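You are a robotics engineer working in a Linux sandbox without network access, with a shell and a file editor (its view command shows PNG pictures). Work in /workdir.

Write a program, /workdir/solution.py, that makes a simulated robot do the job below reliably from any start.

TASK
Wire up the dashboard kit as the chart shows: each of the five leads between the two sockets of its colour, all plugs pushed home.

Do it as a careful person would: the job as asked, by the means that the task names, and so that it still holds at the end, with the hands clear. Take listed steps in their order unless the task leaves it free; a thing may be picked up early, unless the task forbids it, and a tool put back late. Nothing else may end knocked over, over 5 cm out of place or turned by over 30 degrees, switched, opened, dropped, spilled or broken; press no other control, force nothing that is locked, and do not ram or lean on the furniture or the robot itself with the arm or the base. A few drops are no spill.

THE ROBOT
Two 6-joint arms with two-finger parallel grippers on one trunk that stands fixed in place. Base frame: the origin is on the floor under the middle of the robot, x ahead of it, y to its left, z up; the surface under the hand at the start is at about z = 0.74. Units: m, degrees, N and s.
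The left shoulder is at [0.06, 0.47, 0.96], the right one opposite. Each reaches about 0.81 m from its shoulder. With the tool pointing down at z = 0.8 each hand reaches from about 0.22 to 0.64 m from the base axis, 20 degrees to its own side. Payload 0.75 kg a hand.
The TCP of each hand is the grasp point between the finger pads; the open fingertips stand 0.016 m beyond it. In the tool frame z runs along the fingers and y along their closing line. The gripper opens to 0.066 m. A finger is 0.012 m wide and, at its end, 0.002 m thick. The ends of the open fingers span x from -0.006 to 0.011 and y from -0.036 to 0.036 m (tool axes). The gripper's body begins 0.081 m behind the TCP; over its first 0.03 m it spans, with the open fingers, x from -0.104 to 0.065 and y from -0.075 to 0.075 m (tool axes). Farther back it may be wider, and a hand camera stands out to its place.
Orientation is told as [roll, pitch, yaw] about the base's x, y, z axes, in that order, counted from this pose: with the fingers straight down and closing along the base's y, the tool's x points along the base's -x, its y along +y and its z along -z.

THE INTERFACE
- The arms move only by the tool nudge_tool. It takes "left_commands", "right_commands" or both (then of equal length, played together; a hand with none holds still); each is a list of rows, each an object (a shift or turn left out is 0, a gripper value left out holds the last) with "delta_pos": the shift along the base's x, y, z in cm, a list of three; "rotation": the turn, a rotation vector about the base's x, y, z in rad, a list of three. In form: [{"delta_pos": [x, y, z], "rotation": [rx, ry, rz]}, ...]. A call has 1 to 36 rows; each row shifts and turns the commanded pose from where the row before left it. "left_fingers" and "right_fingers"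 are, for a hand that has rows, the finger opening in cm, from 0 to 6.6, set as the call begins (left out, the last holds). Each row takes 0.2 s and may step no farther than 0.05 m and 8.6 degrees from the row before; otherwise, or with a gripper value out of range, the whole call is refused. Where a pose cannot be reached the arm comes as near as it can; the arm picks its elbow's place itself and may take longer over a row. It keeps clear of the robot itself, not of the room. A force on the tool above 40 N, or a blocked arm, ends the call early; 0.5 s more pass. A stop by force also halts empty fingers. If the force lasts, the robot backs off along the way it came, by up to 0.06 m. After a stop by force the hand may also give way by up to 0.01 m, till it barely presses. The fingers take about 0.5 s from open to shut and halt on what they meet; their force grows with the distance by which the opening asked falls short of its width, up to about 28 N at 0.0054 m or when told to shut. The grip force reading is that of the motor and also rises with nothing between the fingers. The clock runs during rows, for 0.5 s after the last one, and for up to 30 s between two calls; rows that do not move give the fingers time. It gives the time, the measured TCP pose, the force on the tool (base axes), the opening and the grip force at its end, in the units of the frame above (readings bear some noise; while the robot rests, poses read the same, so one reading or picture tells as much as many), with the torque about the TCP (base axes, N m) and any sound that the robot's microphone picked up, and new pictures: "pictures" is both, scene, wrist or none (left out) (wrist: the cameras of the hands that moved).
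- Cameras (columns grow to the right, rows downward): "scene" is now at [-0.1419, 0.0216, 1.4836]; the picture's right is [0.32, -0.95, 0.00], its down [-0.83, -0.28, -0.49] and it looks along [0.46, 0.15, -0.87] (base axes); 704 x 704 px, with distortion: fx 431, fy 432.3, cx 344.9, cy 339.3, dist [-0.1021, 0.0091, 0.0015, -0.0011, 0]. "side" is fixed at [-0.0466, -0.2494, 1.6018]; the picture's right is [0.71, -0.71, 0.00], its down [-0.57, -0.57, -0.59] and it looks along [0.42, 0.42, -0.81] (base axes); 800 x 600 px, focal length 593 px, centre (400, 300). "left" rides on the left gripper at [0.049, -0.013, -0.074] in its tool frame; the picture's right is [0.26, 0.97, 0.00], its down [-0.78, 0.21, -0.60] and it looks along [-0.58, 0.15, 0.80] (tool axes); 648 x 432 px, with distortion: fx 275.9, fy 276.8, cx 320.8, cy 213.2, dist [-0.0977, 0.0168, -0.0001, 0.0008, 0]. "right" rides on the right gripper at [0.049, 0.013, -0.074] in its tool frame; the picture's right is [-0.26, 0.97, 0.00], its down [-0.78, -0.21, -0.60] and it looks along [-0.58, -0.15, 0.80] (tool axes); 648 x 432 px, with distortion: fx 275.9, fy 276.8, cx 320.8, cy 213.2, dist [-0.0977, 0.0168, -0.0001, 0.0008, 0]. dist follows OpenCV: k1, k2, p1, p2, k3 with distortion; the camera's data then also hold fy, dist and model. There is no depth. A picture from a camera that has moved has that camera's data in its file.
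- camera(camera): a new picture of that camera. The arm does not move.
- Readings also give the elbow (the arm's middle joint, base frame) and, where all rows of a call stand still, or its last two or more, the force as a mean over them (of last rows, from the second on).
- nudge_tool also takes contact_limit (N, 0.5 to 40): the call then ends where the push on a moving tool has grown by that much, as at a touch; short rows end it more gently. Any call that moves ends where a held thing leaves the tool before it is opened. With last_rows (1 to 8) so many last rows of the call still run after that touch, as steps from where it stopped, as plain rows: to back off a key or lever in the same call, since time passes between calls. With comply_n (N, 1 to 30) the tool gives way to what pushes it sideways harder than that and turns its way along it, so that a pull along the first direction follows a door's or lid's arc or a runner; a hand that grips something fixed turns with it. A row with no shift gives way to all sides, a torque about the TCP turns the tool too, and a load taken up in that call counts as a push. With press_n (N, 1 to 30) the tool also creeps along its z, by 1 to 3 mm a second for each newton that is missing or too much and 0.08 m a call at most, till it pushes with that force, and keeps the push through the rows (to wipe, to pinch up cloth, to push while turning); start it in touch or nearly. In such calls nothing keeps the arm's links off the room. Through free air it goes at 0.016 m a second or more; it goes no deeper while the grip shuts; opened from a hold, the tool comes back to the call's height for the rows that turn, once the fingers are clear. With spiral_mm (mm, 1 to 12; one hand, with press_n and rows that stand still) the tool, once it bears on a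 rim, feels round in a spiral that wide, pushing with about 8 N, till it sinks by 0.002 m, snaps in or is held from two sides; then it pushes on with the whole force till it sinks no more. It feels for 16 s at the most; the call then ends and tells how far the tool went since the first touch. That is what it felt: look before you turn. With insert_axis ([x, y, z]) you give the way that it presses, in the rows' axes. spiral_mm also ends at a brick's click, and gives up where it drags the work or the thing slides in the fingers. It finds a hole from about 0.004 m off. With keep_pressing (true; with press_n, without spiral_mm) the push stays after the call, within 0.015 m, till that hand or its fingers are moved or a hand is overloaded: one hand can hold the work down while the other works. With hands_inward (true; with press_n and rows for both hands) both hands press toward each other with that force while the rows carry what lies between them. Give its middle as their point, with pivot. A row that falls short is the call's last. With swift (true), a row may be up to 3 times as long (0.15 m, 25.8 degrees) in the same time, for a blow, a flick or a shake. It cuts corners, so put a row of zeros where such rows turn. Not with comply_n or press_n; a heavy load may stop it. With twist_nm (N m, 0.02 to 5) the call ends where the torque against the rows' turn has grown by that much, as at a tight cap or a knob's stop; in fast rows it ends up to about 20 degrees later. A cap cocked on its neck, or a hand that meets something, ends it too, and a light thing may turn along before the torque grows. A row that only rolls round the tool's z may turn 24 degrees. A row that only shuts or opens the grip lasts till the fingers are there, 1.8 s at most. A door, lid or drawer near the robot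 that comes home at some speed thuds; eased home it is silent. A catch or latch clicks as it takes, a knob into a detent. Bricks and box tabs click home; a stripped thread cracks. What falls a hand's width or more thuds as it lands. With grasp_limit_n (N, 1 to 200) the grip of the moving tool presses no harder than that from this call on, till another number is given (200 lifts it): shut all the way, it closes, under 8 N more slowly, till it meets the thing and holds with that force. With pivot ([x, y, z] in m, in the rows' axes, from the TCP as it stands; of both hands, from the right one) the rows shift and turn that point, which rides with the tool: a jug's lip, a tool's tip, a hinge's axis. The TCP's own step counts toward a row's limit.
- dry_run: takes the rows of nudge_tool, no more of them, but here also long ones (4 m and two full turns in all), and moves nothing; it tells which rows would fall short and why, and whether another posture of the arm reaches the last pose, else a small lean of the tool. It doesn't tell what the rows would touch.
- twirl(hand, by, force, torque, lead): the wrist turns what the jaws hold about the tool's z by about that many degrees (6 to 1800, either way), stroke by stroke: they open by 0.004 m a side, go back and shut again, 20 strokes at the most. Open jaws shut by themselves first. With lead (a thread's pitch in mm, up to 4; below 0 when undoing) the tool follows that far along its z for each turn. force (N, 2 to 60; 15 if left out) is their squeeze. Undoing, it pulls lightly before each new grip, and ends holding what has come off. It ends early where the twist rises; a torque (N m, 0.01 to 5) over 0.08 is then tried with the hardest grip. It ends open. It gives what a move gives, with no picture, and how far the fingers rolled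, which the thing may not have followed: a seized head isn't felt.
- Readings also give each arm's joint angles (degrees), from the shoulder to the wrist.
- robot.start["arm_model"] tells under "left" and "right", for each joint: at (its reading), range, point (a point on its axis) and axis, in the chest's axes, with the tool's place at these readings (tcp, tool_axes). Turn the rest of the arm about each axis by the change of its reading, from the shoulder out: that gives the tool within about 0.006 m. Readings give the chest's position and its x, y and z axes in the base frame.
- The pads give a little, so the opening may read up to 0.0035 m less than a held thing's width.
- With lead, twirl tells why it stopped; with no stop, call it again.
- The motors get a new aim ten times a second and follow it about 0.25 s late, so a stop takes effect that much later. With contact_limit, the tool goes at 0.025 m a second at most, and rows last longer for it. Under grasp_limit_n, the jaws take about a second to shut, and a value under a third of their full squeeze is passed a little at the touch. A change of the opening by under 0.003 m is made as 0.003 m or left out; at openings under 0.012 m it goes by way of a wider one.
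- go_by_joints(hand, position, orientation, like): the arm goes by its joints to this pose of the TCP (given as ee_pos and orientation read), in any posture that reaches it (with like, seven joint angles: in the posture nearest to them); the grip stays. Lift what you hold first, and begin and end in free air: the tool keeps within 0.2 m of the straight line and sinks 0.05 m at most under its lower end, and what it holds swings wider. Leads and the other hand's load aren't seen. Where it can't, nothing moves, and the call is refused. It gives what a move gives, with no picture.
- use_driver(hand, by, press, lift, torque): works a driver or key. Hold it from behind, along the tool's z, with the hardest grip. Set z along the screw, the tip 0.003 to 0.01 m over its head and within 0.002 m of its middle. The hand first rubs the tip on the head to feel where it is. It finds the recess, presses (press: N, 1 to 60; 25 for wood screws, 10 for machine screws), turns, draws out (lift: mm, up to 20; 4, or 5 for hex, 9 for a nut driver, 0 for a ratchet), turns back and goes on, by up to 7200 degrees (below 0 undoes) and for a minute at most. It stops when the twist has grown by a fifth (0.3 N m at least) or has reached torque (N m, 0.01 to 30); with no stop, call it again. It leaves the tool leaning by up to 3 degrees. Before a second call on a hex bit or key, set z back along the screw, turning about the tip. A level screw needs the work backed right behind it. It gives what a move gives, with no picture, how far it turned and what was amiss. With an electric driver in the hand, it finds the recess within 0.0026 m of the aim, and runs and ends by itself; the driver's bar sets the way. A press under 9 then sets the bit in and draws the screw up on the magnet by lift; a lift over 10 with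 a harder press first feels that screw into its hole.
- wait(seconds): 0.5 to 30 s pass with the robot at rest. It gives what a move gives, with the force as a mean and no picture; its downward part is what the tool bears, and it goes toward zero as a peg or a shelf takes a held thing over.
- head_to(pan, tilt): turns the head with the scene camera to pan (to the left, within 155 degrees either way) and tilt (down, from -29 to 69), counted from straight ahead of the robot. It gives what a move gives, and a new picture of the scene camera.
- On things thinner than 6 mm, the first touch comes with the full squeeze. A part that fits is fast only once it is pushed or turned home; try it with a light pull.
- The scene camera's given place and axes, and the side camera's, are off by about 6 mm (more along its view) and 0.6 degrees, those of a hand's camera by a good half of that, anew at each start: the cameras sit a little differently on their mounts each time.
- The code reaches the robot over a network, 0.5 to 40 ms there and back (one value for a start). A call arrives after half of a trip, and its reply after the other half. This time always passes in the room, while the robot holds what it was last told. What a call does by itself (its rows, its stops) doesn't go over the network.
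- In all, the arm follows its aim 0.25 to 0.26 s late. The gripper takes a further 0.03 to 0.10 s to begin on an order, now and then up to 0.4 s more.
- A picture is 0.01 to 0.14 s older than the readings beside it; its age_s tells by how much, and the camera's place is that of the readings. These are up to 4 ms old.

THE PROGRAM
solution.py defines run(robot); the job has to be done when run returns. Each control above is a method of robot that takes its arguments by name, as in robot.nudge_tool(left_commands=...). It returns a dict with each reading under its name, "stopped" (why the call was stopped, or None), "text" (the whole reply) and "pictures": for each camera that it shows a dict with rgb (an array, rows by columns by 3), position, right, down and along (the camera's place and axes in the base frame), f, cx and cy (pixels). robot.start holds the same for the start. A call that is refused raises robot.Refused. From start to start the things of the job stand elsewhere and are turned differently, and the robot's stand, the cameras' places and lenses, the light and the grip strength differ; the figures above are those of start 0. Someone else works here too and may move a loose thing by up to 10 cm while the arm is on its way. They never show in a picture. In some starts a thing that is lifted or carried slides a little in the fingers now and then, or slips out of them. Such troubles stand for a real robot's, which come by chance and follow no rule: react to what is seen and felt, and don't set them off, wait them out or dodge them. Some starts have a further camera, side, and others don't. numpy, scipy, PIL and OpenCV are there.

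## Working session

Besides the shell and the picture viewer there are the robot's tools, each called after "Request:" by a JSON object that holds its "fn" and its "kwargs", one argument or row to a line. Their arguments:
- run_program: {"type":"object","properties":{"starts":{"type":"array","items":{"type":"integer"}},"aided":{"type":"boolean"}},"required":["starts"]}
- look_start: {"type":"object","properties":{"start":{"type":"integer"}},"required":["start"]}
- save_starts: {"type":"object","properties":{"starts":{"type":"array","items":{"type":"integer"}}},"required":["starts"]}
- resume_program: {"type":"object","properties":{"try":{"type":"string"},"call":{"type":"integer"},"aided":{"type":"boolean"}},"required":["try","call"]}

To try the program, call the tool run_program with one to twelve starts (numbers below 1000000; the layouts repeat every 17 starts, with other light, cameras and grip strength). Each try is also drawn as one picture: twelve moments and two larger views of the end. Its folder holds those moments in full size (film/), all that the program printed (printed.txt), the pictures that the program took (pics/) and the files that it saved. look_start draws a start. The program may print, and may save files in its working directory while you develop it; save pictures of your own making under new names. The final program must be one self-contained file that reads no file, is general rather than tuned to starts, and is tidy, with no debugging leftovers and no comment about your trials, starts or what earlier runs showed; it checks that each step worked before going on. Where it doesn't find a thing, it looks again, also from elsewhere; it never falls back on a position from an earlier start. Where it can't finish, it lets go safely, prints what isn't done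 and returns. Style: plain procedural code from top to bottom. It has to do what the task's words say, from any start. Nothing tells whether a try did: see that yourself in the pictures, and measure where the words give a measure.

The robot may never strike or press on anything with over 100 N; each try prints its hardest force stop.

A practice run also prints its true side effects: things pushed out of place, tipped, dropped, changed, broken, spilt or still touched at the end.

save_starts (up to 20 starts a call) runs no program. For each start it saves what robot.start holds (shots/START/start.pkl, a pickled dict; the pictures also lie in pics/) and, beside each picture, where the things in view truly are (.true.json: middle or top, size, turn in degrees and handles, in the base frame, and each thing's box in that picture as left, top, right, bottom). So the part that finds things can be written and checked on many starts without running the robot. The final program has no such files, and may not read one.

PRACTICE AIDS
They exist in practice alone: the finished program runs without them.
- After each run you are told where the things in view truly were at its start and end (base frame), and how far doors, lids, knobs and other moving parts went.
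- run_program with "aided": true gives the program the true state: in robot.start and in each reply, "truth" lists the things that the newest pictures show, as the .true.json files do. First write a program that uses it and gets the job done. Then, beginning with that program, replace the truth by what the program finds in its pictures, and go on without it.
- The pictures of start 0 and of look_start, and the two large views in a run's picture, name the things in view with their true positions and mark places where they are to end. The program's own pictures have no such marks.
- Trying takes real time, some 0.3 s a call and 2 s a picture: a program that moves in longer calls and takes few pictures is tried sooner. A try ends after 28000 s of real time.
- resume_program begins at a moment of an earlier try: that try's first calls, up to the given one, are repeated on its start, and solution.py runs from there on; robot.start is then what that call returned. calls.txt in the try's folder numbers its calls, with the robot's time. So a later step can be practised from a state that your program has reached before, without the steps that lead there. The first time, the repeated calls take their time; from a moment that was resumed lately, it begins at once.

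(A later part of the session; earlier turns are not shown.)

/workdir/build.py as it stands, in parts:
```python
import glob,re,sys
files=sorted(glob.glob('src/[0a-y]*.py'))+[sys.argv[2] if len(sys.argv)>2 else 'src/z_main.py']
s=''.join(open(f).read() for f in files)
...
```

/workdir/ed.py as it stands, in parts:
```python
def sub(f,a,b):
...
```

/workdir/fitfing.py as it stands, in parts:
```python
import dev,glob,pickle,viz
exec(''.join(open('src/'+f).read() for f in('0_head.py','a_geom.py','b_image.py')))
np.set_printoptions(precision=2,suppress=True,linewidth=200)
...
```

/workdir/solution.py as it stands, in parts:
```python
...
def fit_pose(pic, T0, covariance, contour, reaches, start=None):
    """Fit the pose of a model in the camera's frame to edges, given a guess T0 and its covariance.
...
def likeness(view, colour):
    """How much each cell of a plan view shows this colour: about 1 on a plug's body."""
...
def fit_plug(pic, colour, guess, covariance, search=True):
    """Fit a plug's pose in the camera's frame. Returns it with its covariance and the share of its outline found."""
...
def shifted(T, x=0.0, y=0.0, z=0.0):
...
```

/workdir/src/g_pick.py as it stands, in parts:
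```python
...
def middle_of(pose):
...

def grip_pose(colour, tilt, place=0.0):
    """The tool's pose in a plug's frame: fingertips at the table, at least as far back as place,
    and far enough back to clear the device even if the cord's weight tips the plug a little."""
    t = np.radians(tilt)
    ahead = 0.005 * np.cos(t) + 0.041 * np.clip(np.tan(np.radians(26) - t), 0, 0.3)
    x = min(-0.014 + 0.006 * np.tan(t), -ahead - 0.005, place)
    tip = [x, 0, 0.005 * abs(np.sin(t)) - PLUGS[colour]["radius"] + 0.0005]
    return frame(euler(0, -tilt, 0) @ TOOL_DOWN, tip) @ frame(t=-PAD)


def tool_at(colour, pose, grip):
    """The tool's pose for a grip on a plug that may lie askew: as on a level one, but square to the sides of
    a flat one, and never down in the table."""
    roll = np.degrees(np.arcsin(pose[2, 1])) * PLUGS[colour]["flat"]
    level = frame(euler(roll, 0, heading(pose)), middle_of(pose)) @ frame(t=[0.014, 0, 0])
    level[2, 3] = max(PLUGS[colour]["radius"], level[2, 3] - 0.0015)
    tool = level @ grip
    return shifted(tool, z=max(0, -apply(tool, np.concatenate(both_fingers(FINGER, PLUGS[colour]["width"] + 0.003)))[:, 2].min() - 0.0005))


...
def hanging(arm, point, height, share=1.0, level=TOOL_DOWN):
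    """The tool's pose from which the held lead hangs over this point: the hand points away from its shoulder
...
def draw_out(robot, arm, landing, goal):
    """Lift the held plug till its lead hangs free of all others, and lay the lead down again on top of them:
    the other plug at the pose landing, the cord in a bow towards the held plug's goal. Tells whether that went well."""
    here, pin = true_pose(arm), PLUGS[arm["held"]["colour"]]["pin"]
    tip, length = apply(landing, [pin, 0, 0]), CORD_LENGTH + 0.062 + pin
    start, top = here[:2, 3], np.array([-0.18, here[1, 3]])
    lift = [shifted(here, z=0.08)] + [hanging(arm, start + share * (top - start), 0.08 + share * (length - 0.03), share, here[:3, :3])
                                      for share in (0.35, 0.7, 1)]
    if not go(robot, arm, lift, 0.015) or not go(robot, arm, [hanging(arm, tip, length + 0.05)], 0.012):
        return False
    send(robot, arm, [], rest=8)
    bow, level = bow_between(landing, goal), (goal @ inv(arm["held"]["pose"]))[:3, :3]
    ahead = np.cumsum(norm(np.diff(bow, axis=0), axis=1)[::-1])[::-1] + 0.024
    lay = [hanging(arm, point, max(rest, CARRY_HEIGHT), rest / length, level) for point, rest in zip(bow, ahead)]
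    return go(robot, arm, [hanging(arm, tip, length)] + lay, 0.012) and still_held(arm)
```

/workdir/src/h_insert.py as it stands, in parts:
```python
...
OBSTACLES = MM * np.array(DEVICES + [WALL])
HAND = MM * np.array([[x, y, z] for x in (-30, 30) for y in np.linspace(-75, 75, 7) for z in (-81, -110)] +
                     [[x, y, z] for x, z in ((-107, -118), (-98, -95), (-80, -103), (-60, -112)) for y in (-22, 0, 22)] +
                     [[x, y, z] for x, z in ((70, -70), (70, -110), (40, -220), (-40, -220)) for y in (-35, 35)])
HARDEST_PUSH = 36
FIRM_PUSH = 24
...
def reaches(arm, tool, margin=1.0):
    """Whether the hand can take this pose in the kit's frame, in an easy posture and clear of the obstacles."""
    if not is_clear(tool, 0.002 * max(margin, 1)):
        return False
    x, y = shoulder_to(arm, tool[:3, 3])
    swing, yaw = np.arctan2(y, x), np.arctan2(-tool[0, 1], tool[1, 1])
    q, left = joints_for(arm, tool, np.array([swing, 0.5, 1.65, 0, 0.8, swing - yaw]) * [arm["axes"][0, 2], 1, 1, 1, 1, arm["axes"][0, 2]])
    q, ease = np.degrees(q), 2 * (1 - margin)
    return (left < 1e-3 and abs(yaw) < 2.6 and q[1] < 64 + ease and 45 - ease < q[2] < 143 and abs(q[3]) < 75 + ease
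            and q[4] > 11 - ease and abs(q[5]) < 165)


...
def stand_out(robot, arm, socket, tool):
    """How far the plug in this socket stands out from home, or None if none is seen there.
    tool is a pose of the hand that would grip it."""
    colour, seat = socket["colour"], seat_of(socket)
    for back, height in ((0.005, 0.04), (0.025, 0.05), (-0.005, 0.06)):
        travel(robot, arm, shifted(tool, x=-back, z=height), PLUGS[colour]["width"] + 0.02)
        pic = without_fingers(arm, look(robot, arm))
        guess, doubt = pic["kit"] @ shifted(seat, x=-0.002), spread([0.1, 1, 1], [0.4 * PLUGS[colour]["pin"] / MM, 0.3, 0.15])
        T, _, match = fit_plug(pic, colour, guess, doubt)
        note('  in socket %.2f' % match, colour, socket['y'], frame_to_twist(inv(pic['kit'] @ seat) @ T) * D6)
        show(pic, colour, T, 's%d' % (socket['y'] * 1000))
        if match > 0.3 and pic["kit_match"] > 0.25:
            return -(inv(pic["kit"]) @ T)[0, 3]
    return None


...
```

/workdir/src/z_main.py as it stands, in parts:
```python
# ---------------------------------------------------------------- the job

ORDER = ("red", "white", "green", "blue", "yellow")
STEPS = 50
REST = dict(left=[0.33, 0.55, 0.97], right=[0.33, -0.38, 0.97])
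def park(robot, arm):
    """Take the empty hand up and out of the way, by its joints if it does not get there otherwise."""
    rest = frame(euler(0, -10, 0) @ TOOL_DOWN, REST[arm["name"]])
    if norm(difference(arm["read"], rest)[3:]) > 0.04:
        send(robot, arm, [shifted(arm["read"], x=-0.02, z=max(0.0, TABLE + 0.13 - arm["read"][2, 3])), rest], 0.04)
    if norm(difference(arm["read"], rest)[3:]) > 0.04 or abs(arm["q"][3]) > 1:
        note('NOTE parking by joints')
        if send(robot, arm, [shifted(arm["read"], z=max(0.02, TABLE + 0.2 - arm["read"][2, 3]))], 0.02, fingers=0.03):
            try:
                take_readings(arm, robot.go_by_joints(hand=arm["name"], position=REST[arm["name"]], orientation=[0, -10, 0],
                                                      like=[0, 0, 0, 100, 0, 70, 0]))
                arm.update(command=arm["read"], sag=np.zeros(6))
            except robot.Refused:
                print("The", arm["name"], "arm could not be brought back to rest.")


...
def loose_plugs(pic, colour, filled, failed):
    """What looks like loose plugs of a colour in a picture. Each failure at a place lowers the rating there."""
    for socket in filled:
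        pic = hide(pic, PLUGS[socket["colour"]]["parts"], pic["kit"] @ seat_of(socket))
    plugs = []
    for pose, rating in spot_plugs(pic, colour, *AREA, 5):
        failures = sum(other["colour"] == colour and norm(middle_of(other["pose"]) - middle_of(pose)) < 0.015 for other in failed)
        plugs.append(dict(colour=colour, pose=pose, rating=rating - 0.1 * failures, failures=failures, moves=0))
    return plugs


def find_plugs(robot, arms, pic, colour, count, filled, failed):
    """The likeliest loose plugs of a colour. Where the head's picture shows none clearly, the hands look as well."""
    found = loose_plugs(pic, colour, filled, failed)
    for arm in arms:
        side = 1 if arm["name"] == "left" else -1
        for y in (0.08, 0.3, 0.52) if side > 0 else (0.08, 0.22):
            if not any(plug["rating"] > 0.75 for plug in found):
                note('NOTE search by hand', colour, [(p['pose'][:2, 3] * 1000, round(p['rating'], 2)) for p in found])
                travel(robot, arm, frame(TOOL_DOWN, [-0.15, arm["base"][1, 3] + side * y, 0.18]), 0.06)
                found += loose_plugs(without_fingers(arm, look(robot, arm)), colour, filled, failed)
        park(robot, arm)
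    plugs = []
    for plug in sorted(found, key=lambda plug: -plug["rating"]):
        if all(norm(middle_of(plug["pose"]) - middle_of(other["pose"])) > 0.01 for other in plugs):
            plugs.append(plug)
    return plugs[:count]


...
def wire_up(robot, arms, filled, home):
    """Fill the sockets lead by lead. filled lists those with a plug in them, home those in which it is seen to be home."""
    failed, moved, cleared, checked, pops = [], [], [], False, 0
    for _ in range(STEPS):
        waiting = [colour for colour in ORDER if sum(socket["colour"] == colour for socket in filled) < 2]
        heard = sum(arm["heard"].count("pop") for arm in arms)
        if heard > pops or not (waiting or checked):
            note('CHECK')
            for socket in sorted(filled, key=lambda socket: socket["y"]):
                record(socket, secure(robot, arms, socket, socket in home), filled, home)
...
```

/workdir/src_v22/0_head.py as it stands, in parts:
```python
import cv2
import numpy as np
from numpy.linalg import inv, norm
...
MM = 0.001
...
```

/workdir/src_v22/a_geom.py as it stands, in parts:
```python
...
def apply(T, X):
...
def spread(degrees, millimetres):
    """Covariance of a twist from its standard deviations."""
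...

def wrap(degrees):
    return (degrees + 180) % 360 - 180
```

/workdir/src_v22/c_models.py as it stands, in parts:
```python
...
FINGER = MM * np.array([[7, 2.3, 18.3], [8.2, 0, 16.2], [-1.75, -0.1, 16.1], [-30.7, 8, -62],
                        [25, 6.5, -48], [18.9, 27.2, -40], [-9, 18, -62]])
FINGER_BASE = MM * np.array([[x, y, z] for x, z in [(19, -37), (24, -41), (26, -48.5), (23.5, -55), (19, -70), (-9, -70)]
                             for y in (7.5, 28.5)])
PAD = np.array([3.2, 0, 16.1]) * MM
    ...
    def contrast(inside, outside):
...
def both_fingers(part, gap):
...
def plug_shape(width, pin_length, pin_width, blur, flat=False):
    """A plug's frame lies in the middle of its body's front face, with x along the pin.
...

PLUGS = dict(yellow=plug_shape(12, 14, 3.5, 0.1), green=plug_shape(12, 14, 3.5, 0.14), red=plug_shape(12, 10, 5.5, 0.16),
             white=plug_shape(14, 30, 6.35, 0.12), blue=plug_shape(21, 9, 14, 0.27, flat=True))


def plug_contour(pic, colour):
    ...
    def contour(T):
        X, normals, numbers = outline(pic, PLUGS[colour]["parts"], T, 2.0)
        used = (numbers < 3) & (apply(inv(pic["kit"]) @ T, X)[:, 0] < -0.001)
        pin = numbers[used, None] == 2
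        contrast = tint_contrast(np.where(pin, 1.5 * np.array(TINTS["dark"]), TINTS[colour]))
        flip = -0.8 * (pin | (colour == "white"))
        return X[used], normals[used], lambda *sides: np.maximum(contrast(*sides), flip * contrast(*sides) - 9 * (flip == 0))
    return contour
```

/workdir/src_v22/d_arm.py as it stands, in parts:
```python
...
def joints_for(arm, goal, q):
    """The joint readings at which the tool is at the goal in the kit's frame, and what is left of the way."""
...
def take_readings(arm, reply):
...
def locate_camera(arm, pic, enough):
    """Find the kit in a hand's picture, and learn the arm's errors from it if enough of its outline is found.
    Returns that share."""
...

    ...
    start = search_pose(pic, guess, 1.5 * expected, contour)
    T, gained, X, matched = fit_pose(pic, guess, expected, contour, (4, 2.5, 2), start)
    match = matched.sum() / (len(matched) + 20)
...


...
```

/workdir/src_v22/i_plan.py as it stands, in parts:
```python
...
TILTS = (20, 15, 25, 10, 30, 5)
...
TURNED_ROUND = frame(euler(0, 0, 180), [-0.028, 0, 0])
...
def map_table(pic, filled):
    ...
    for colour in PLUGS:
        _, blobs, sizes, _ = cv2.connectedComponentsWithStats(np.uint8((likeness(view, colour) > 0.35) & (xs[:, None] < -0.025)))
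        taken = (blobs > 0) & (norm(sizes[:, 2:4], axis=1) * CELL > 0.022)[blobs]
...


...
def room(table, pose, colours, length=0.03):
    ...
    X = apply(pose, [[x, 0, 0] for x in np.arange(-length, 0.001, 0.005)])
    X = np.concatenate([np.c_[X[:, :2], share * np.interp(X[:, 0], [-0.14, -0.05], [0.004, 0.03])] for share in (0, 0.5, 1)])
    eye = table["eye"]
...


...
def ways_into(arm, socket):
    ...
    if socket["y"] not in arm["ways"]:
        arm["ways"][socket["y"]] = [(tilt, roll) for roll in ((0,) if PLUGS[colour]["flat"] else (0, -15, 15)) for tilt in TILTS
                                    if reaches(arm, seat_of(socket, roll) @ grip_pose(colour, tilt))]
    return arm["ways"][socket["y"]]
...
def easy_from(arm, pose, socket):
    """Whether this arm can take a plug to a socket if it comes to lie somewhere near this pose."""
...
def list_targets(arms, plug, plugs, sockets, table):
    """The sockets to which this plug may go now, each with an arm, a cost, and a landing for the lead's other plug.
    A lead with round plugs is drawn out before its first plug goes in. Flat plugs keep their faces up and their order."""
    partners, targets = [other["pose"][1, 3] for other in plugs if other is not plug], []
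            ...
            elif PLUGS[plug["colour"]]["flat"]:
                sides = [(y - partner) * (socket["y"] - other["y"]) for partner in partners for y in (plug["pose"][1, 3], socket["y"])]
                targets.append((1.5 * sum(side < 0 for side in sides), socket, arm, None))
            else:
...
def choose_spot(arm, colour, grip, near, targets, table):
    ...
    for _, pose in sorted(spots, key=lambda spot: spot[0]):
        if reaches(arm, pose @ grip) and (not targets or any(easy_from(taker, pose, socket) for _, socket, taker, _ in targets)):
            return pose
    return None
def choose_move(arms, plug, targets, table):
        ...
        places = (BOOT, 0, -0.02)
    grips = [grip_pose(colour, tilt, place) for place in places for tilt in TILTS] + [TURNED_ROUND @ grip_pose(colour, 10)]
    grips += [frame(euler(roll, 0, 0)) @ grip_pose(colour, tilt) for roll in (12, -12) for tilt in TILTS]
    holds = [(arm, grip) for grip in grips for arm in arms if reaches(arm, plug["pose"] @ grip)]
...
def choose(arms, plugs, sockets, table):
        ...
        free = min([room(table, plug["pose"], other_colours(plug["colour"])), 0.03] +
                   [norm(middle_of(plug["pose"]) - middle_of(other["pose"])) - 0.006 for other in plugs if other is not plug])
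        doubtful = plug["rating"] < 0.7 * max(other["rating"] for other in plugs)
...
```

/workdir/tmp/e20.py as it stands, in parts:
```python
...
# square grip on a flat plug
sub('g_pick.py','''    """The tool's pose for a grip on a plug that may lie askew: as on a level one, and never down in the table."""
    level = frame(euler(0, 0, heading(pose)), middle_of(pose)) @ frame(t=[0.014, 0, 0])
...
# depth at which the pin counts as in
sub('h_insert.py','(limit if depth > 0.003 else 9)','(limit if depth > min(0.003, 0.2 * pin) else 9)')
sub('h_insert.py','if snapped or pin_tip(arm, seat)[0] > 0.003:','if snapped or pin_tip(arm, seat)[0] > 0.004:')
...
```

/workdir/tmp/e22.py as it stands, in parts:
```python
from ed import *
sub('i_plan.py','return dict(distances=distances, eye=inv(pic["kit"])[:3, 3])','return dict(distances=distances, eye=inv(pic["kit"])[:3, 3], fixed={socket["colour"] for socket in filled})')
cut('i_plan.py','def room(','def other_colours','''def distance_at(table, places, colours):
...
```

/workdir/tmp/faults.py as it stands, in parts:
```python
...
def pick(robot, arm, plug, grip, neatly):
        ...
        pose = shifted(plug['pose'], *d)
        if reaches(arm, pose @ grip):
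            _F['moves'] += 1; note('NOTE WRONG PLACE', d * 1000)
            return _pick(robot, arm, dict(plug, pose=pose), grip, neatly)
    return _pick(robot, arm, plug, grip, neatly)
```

```bash
cd /workdir && cp -r src src_v23 && PYTHONPATH=. python - <<'E'
from ed import *
sub('0_head.py','import cv2\n','''"""Wires up the dashboard kit: five leads, each between the two sockets of its colour.

The head's camera finds the kit and the loose plugs. The hands' cameras fit the outlines of the kit, the fingers and
the plugs, and so correct the arms' readings. Each plug is picked up, lined up with its socket, pushed home, let go of
and looked at again; what did not work is tried anew from a fresh look at the table.
"""
import cv2
''')
sub('a_geom.py','''

def wrap(degrees):
    return (degrees + 180) % 360 - 180
''','')
sub('c_models.py','''FINGER_BASE = MM * np.array([[x, y, z] for x, z in [(19, -37), (24, -41), (26, -48.5), (23.5, -55), (19, -70), (-9, -70)]
                             for y in (7.5, 28.5)])''','''FINGER_BASE = MM * np.array([[x, y, z] for y in (7.5, 28.5)
                             for x, z in [(19, -37), (24, -41), (26, -48.5), (23.5, -55), (19, -70), (-9, -70)]])''')
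sub('c_models.py','''PLUGS = dict(yellow=plug_shape(12, 14, 3.5, 0.1), green=plug_shape(12, 14, 3.5, 0.14), red=plug_shape(12, 10, 5.5, 0.16),
             white=plug_shape(14, 30, 6.35, 0.12), blue=plug_shape(21, 9, 14, 0.27, flat=True))''','''PLUGS = dict(yellow=plug_shape(12, 14, 3.5, 0.1), green=plug_shape(12, 14, 3.5, 0.14),
             red=plug_shape(12, 10, 5.5, 0.16), white=plug_shape(14, 30, 6.35, 0.12),
             blue=plug_shape(21, 9, 14, 0.27, flat=True))''')
sub('c_models.py','''        flip = -0.8 * (pin | (colour == "white"))
        return X[used], normals[used], lambda *sides: np.maximum(contrast(*sides), flip * contrast(*sides) - 9 * (flip == 0))
''','''
        def either_way(inside, outside):
            strength = contrast(inside, outside)
            return np.maximum(strength, np.where(pin | (colour == "white"), -0.8 * strength, -9))
        return X[used], normals[used], either_way
''')
sub('d_arm.py','T, gained, X, matched = fit_pose(pic, guess, expected','T, gained, _, matched = fit_pose(pic, guess, expected')
sub('g_pick.py','''    return shifted(tool, z=max(0, -apply(tool, np.concatenate(both_fingers(FINGER, PLUGS[colour]["width"] + 0.003)))[:, 2].min() - 0.0005))''','''    lowest = apply(tool, np.concatenate(both_fingers(FINGER, PLUGS[colour]["width"] + 0.003)))[:, 2].min()
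    return shifted(tool, z=max(0, -lowest - 0.0005))''')
sub('g_pick.py','''    lift = [shifted(here, z=0.08)] + [hanging(arm, start + share * (top - start), 0.08 + share * (length - 0.03), share, here[:3, :3])
                                      for share in (0.35, 0.7, 1)]
''','''    lift = [shifted(here, z=0.08)]
    lift += [hanging(arm, start + share * (top - start), 0.08 + share * (length - 0.03), share, here[:3, :3])
             for share in (0.35, 0.7, 1)]
''')
sub('h_insert.py','''HAND = MM * np.array([[x, y, z] for x in (-30, 30) for y in np.linspace(-75, 75, 7) for z in (-81, -110)] +
                     [[x, y, z] for x, z in ((-107, -118), (-98, -95), (-80, -103), (-60, -112)) for y in (-22, 0, 22)] +
                     [[x, y, z] for x, z in ((70, -70), (70, -110), (40, -220), (-40, -220)) for y in (-35, 35)])''','''HAND = MM * np.array(
    [[x, y, z] for x in (-30, 30) for y in np.linspace(-75, 75, 7) for z in (-81, -110)] +
    [[x, y, z] for x, z in ((-107, -118), (-98, -95), (-80, -103), (-60, -112)) for y in (-22, 0, 22)] +
    [[x, y, z] for x, z in ((70, -70), (70, -110), (40, -220), (-40, -220)) for y in (-35, 35)])''')
sub('h_insert.py','''    q, left = joints_for(arm, tool, np.array([swing, 0.5, 1.65, 0, 0.8, swing - yaw]) * [arm["axes"][0, 2], 1, 1, 1, 1, arm["axes"][0, 2]])''','''    upright = arm["axes"][0, 2]
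    q, left = joints_for(arm, tool, np.array([upright * swing, 0.5, 1.65, 0, 0.8, upright * (swing - yaw)]))''')
sub('h_insert.py','''        guess, doubt = pic["kit"] @ shifted(seat, x=-0.002), spread([0.1, 1, 1], [0.4 * PLUGS[colour]["pin"] / MM, 0.3, 0.15])
        T, _, match = fit_plug(pic, colour, guess, doubt)''','''        doubt = spread([0.1, 1, 1], [0.4 * PLUGS[colour]["pin"] / MM, 0.3, 0.15])
        T, _, match = fit_plug(pic, colour, pic["kit"] @ shifted(seat, x=-0.002), doubt)''')
sub('i_plan.py','''        _, blobs, sizes, _ = cv2.connectedComponentsWithStats(np.uint8((likeness(view, colour) > 0.35) & (xs[:, None] < -0.025)))''','''        coloured = (likeness(view, colour) > 0.35) & (xs[:, None] < -0.025)
        _, blobs, sizes, _ = cv2.connectedComponentsWithStats(np.uint8(coloured))''')
sub('i_plan.py','''    X = np.concatenate([np.c_[X[:, :2], share * np.interp(X[:, 0], [-0.14, -0.05], [0.004, 0.03])] for share in (0, 0.5, 1)])''','''    highest = np.interp(X[:, 0], [-0.14, -0.05], [0.004, 0.03])
    X = np.concatenate([np.c_[X[:, :2], share * highest] for share in (0, 0.5, 1)])''')
sub('i_plan.py','''        arm["ways"][socket["y"]] = [(tilt, roll) for roll in ((0,) if PLUGS[colour]["flat"] else (0, -15, 15)) for tilt in TILTS
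''','''        rolls = (0,) if PLUGS[colour]["flat"] else (0, -15, 15)
        arm["ways"][socket["y"]] = [(tilt, roll) for roll in rolls for tilt in TILTS
''')
sub('i_plan.py','''    A lead with round plugs is drawn out before its first plug goes in. Flat plugs keep their faces up and their order."""''','''    A lead with round plugs is drawn out before its first plug goes in; flat plugs stay level and in their order."""''')
sub('i_plan.py','''                sides = [(y - partner) * (socket["y"] - other["y"]) for partner in partners for y in (plug["pose"][1, 3], socket["y"])]''','''                sides = [(y - partner) * (socket["y"] - other["y"])
                         for partner in partners for y in (plug["pose"][1, 3], socket["y"])]''')
sub('i_plan.py','''        if reaches(arm, pose @ grip) and (not targets or any(easy_from(taker, pose, socket) for _, socket, taker, _ in targets)):
            return pose''','''        if reaches(arm, pose @ grip):
            if not targets or any(easy_from(taker, pose, socket) for _, socket, taker, _ in targets):
                return pose''')
sub('i_plan.py','''    grips = [grip_pose(colour, tilt, place) for place in places for tilt in TILTS] + [TURNED_ROUND @ grip_pose(colour, 10)]''','''    grips = [grip_pose(colour, tilt, place) for place in places for tilt in TILTS]
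    grips += [TURNED_ROUND @ grip_pose(colour, 10)]''')
sub('i_plan.py','''                   [norm(middle_of(plug["pose"]) - middle_of(other["pose"])) - 0.006 for other in plugs if other is not plug])''','''                   [apart(plug["pose"], other["pose"]) - 0.006 for other in plugs if other is not plug])''')
sub('g_pick.py','''def grip_pose(''','''def apart(A, B):
    """How far the middles of two plugs are from each other."""
    return norm(middle_of(A) - middle_of(B))


def grip_pose(''')
sub('z_main.py','''                take_readings(arm, robot.go_by_joints(hand=arm["name"], position=REST[arm["name"]], orientation=[0, -10, 0],
                                                      like=[0, 0, 0, 100, 0, 70, 0]))''','''                take_readings(arm, robot.go_by_joints(hand=arm["name"], position=REST[arm["name"]],
                                                      orientation=[0, -10, 0], like=[0, 0, 0, 100, 0, 70, 0]))''')
sub('z_main.py','''norm(middle_of(other["pose"]) - middle_of(pose)) < 0.015''','''apart(other["pose"], pose) < 0.015''')
sub('z_main.py','''norm(middle_of(plug["pose"]) - middle_of(other["pose"])) > 0.01''','''apart(plug["pose"], other["pose"]) > 0.01''')
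sub('z_main.py','''    """Fill the sockets lead by lead. filled lists those with a plug in them, home those in which it is seen to be home."""''','''    """Fill the sockets lead by lead. filled lists those that hold a plug, home those where it is seen to be home."""''')
sub('z_main.py','''
# ---------------------------------------------------------------- the job''','''

# ---------------------------------------------------------------- the job''')
E
python build.py final && awk 'length>120{print FNR": "$0}' solution.py; sed -n '1,20p' solution.py; sed -n '/- the job/,$p' solution.py
```

```text
1409 lines
"""Wires up the dashboard kit: five leads, each between the two sockets of its colour.

The head's camera finds the kit and the loose plugs. The hands' cameras fit the outlines of the kit, the fingers and
the plugs, and so correct the arms' readings. Each plug is picked up, lined up with its socket, pushed home, let go of
and looked at again; what did not work is tried anew from a fresh look at the table.
"""
import cv2
import numpy as np
from numpy.linalg import inv, norm
from scipy.spatial.transform import Rotation

MM = 0.001
TABLE = 0.74


# ---------------------------------------------------------------- geometry

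def frame(R=np.eye(3), t=(0, 0, 0)):
    T = np.eye(4)
    T[:3, :3], T[:3, 3] = R, t
# ---------------------------------------------------------------- the job

ORDER = ("red", "white", "green", "blue", "yellow")
STEPS = 50
REST = dict(left=[0.33, 0.55, 0.97], right=[0.33, -0.38, 0.97])


def park(robot, arm):
    """Take the empty hand up and out of the way, by its joints if it does not get there otherwise."""
    rest = frame(euler(0, -10, 0) @ TOOL_DOWN, REST[arm["name"]])
    if norm(difference(arm["read"], rest)[3:]) > 0.04:
        send(robot, arm, [shifted(arm["read"], x=-0.02, z=max(0.0, TABLE + 0.13 - arm["read"][2, 3])), rest], 0.04)
    if norm(difference(arm["read"], rest)[3:]) > 0.04 or abs(arm["q"][3]) > 1:
        if send(robot, arm, [shifted(arm["read"], z=max(0.02, TABLE + 0.2 - arm["read"][2, 3]))], 0.02, fingers=0.03):
            try:
                take_readings(arm, robot.go_by_joints(hand=arm["name"], position=REST[arm["name"]],
                                                      orientation=[0, -10, 0], like=[0, 0, 0, 100, 0, 70, 0]))
                arm.update(command=arm["read"], sag=np.zeros(6))
            except robot.Refused:
                print("The", arm["name"], "arm could not be brought back to rest.")


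def survey(robot, arms):
    """A picture of the table from the head, with the kit's pose in it, and that pose in the base frame; or None."""
    for arm in arms:
        park(robot, arm)
    for pan, tilt in ((15, 50), (5, 45), (25, 55), (-10, 50), (40, 50)):
        pic = prepare(robot.head_to(pan=pan, tilt=tilt)["pictures"]["scene"])
        kit = find_kit(pic)
        if kit is not None:
            return pic, kit
    return None, None


def calibrate(robot, arm):
    """Find where the hand's camera sits on the hand, and then where the hand is. Tells whether both were found."""
    side = 1 if arm["name"] == "left" else -1
    for x, y, z, tilt in ((-0.15, 0.2, 0.12, 0), (-0.17, 0.12, 0.1, -5), (-0.15, 0.28, 0.12, 0)):
        goal = frame(euler(0, -tilt, 0) @ TOOL_DOWN, [x, arm["base"][1, 3] + side * y, z])
        go(robot, arm, [goal], fingers=0.04)
        if find_mount(arm, hand_picture(robot, arm)):
            for tilt in (10, 20):
                go(robot, arm, [frame(euler(0, -tilt, 0) @ TOOL_DOWN, goal[:3, 3] + [0.06, 0, -0.02])])
                if look(robot, arm, 0.35)["kit_match"] > 0.35:
                    return True
    return False


def loose_plugs(pic, colour, filled, failed):
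    """What looks like loose plugs of a colour in a picture. Each failure at a place lowers the rating there."""
    for socket in filled:
        pic = hide(pic, PLUGS[socket["colour"]]["parts"], pic["kit"] @ seat_of(socket))
    plugs = []
    for pose, rating in spot_plugs(pic, colour, *AREA, 5):
        failures = sum(other["colour"] == colour and apart(other["pose"], pose) < 0.015 for other in failed)
        plugs.append(dict(colour=colour, pose=pose, rating=rating - 0.1 * failures, failures=failures, moves=0))
    return plugs


def find_plugs(robot, arms, pic, colour, count, filled, failed):
    """The likeliest loose plugs of a colour. Where the head's picture shows none clearly, the hands look as well."""
    found = loose_plugs(pic, colour, filled, failed)
    for arm in arms:
        side = 1 if arm["name"] == "left" else -1
        for y in (0.08, 0.3, 0.52) if side > 0 else (0.08, 0.22):
            if not any(plug["rating"] > 0.75 for plug in found):
                travel(robot, arm, frame(TOOL_DOWN, [-0.15, arm["base"][1, 3] + side * y, 0.18]), 0.06)
                found += loose_plugs(without_fingers(arm, look(robot, arm)), colour, filled, failed)
        park(robot, arm)
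    plugs = []
    for plug in sorted(found, key=lambda plug: -plug["rating"]):
        if all(apart(plug["pose"], other["pose"]) > 0.01 for other in plugs):
            plugs.append(plug)
    return plugs[:count]


def secure(robot, arms, socket, snapped):
    """See to it that the plug in this socket is home. Tells whether it is, or None if there is no plug in it."""
    ways = [(abs(roll), arm, tilt, roll) for arm in arms for tilt, roll in ways_into(arm, socket)[:1]]
    if not ways:
        return snapped
    _, arm, tilt, roll = min(ways, key=lambda way: way[0])
    for other in arms:
        if other is not arm:
            park(robot, other)
    for pushes in range(4):
        short = stand_out(robot, arm, socket, seat_of(socket) @ grip_pose(socket["colour"], min(tilt, 15)))
        if short is None:
            return None
        snapped = snapped and short < 0.002
        if short < 0.001 or (snapped and pushes):
            return True
        if pushes < 3:
            snapped |= push_home(robot, arm, socket, tilt, roll, short, FIRM_PUSH if snapped else HARDEST_PUSH)
    return False


def move_plug(robot, plug, move):
    """Lay a plug at a better place. Tells whether that went well."""
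    if move is None:
        return False
    arm, grip, spot = move
    return pick(robot, arm, plug, grip, False) and put_down(robot, arm, spot)


def plug_in_the_way(pic, table, colours, filled):
    """A plug of a loose lead whose plugs would all end up under the coming cord, or None."""
    for colour in colours:
        plugs = [plug for plug in loose_plugs(pic, colour, filled, [])[:2] if plug["rating"] > 0.75]
        if plugs and all(room(table, plug["pose"], ["coming"]) < 0.01 for plug in plugs):
            return max(plugs, key=lambda plug: room(table, plug["pose"], other_colours(colour)))
    return None


def work_on(robot, arms, plugs, sockets, table):
    """One step with a lead. Returns the plug that it took on, whether the step went well,
    and, if it went into a socket, that socket and whether it snapped home."""
    plug, way, move = choose(arms, plugs, sockets, table)
    colour = plug["colour"]
    if way is None:
        return plug, move_plug(robot, plug, move), None
    socket, arm, tilt, roll, landing = way
    grip = grip_pose(colour, tilt, -0.02 * (plug["failures"] % 2))
    if not pick(robot, arm, plug, grip, True):
        return plug, False, None
    if landing is None or draw_out(robot, arm, landing, shifted(seat_of(socket, roll), x=-0.03)):
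        inside, snapped = plug_in(robot, arm, socket, roll)
        if inside:
            return plug, True, (socket, snapped)
    near = on_table(colour, -0.07, socket["y"])
    spot = choose_spot(arm, colour, inv(arm["held"]["pose"]), near, [], table)
    put_down(robot, arm, near if spot is None else spot)
    return plug, False, None


def wire_up(robot, arms, filled, home):
    """Fill the sockets lead by lead. filled lists those that hold a plug, home those where it is seen to be home."""
    failed, moved, cleared, checked, pops = [], [], [], False, 0
    for _ in range(STEPS):
        waiting = [colour for colour in ORDER if sum(socket["colour"] == colour for socket in filled) < 2]
        heard = sum(arm["heard"].count("pop") for arm in arms)
        if heard > pops or not (waiting or checked):
            for socket in sorted(filled, key=lambda socket: socket["y"]):
                record(socket, secure(robot, arms, socket, socket in home), filled, home)
            checked, pops = not waiting, heard
            continue
        if not waiting:
            return
        pic, _ = survey(robot, arms)
        if pic is None:
            print("The kit is no longer in sight.")
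            return
        colour = min(waiting, key=lambda colour: sum(plug["colour"] == colour for plug in failed) // 5)
        sockets = [socket for socket in SOCKETS if socket["colour"] == colour and socket not in filled]
        table = map_table(pic, filled)
        if len(sockets) == 2 and cleared.count(colour) < 2:
            planned = with_coming_cord(table, sockets)
            plug = plug_in_the_way(pic, planned, [other for other in waiting if other != colour], filled)
            if plug:
                move_plug(robot, plug, choose_move(arms, plug, [], planned))
                cleared.append(colour)
                continue
        plugs = find_plugs(robot, arms, pic, colour, len(sockets), filled, failed)
        if not plugs:
            failed += 3 * [dict(colour=colour, pose=np.eye(4))]
            continue
        for plug in plugs:
            plug["moves"] = moved.count((colour, len(sockets)))
        plug, went_well, plugged = work_on(robot, arms, plugs, sockets, table)
        if plugged:
            record(plugged[0], secure(robot, arms, *plugged), filled, home)
            checked = False
        elif went_well:
            moved.append((colour, len(sockets)))
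        else:
            failed.append(plug)


def record(socket, state, filled, home):
    """Note what a socket was seen to hold: a plug that is home (True), one that is not (False), or none (None)."""
    for sockets, belongs in ((filled, state is not None), (home, state)):
        sockets[:] = [other for other in sockets if other is not socket] + [socket] * bool(belongs)


def get_ready(robot, arms):
    """Find the kit and calibrate the hands. Returns the arms that can work."""
    _, kit = survey(robot, arms)
    if kit is None:
        print("The kit was not found.")
        return []
    ready = []
    for arm in arms:
        arm["base"] = inv(kit)
        if calibrate(robot, arm):
            ready.append(arm)
        else:
            print("The", arm["name"], "hand's camera could not be used.")
        park(robot, arm)
    return ready


def run(robot):
    arms, filled, home = [new_arm(robot.start, name) for name in ("right", "left")], [], []
    try:
        ready = get_ready(robot, arms)
        if ready:
            wire_up(robot, ready, filled, home)
    except (robot.Refused, np.linalg.LinAlgError) as error:
        print("The work was broken off:", error)
        for arm in arms:
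            arm["command"] = command_for(arm, arm["q"], 0)
            if arm["held"]:
                give_up(robot, arm)
    for arm in arms:
        park(robot, arm)
    unfinished = [colour for colour in ORDER if sum(socket["colour"] == colour for socket in home) < 2]
    print("Not done: the lead(s) " + ", ".join(unfinished) + "." if unfinished else "All five leads are plugged in.")Traceback (most recent call last):
  File "<stdin>", line 80, in <module>
  File "/workdir/ed.py", line 2, in sub
    s=open('/workdir/src/'+f).read();assert s.count(a)==1,(f,a,s.count(a));open('/workdir/src/'+f,'w').write(s.replace(a,b))
                                            ^^^^^^^^^^^^^
AssertionError: ('z_main.py', '\n# ---------------------------------------------------------------- the job', 0)
```

```bash
cd /workdir && tail -c 120 src/i_plan.py | cat -A | tail -3; printf '\n' >> src/i_plan.py; python build.py final; grep -n -B3 -e '^# -----' solution.py | grep -v '^--' | awk 'NR%4==2||NR%4==3' | grep -v -- '-$' ; cat runs/019*/out.txt runs/02[1-3]*/out.txt | awk '$2=="in" && $3=="socket"{print $4,$5}' | sort -n | head -12 | tr '\n' ';'; python build.py dev
```

```text
            moves.append((cost, plug, None, move))$
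    return min(ways + moves, key=lambda option: option[0])[1:]$
$
1410 lines
0.00 blue;0.00 blue;0.00 blue;0.00 blue;0.00 blue;0.04 blue;0.47 white;0.47 white;0.48 white;0.48 white;0.50 white;0.50 white;1488 lines
```

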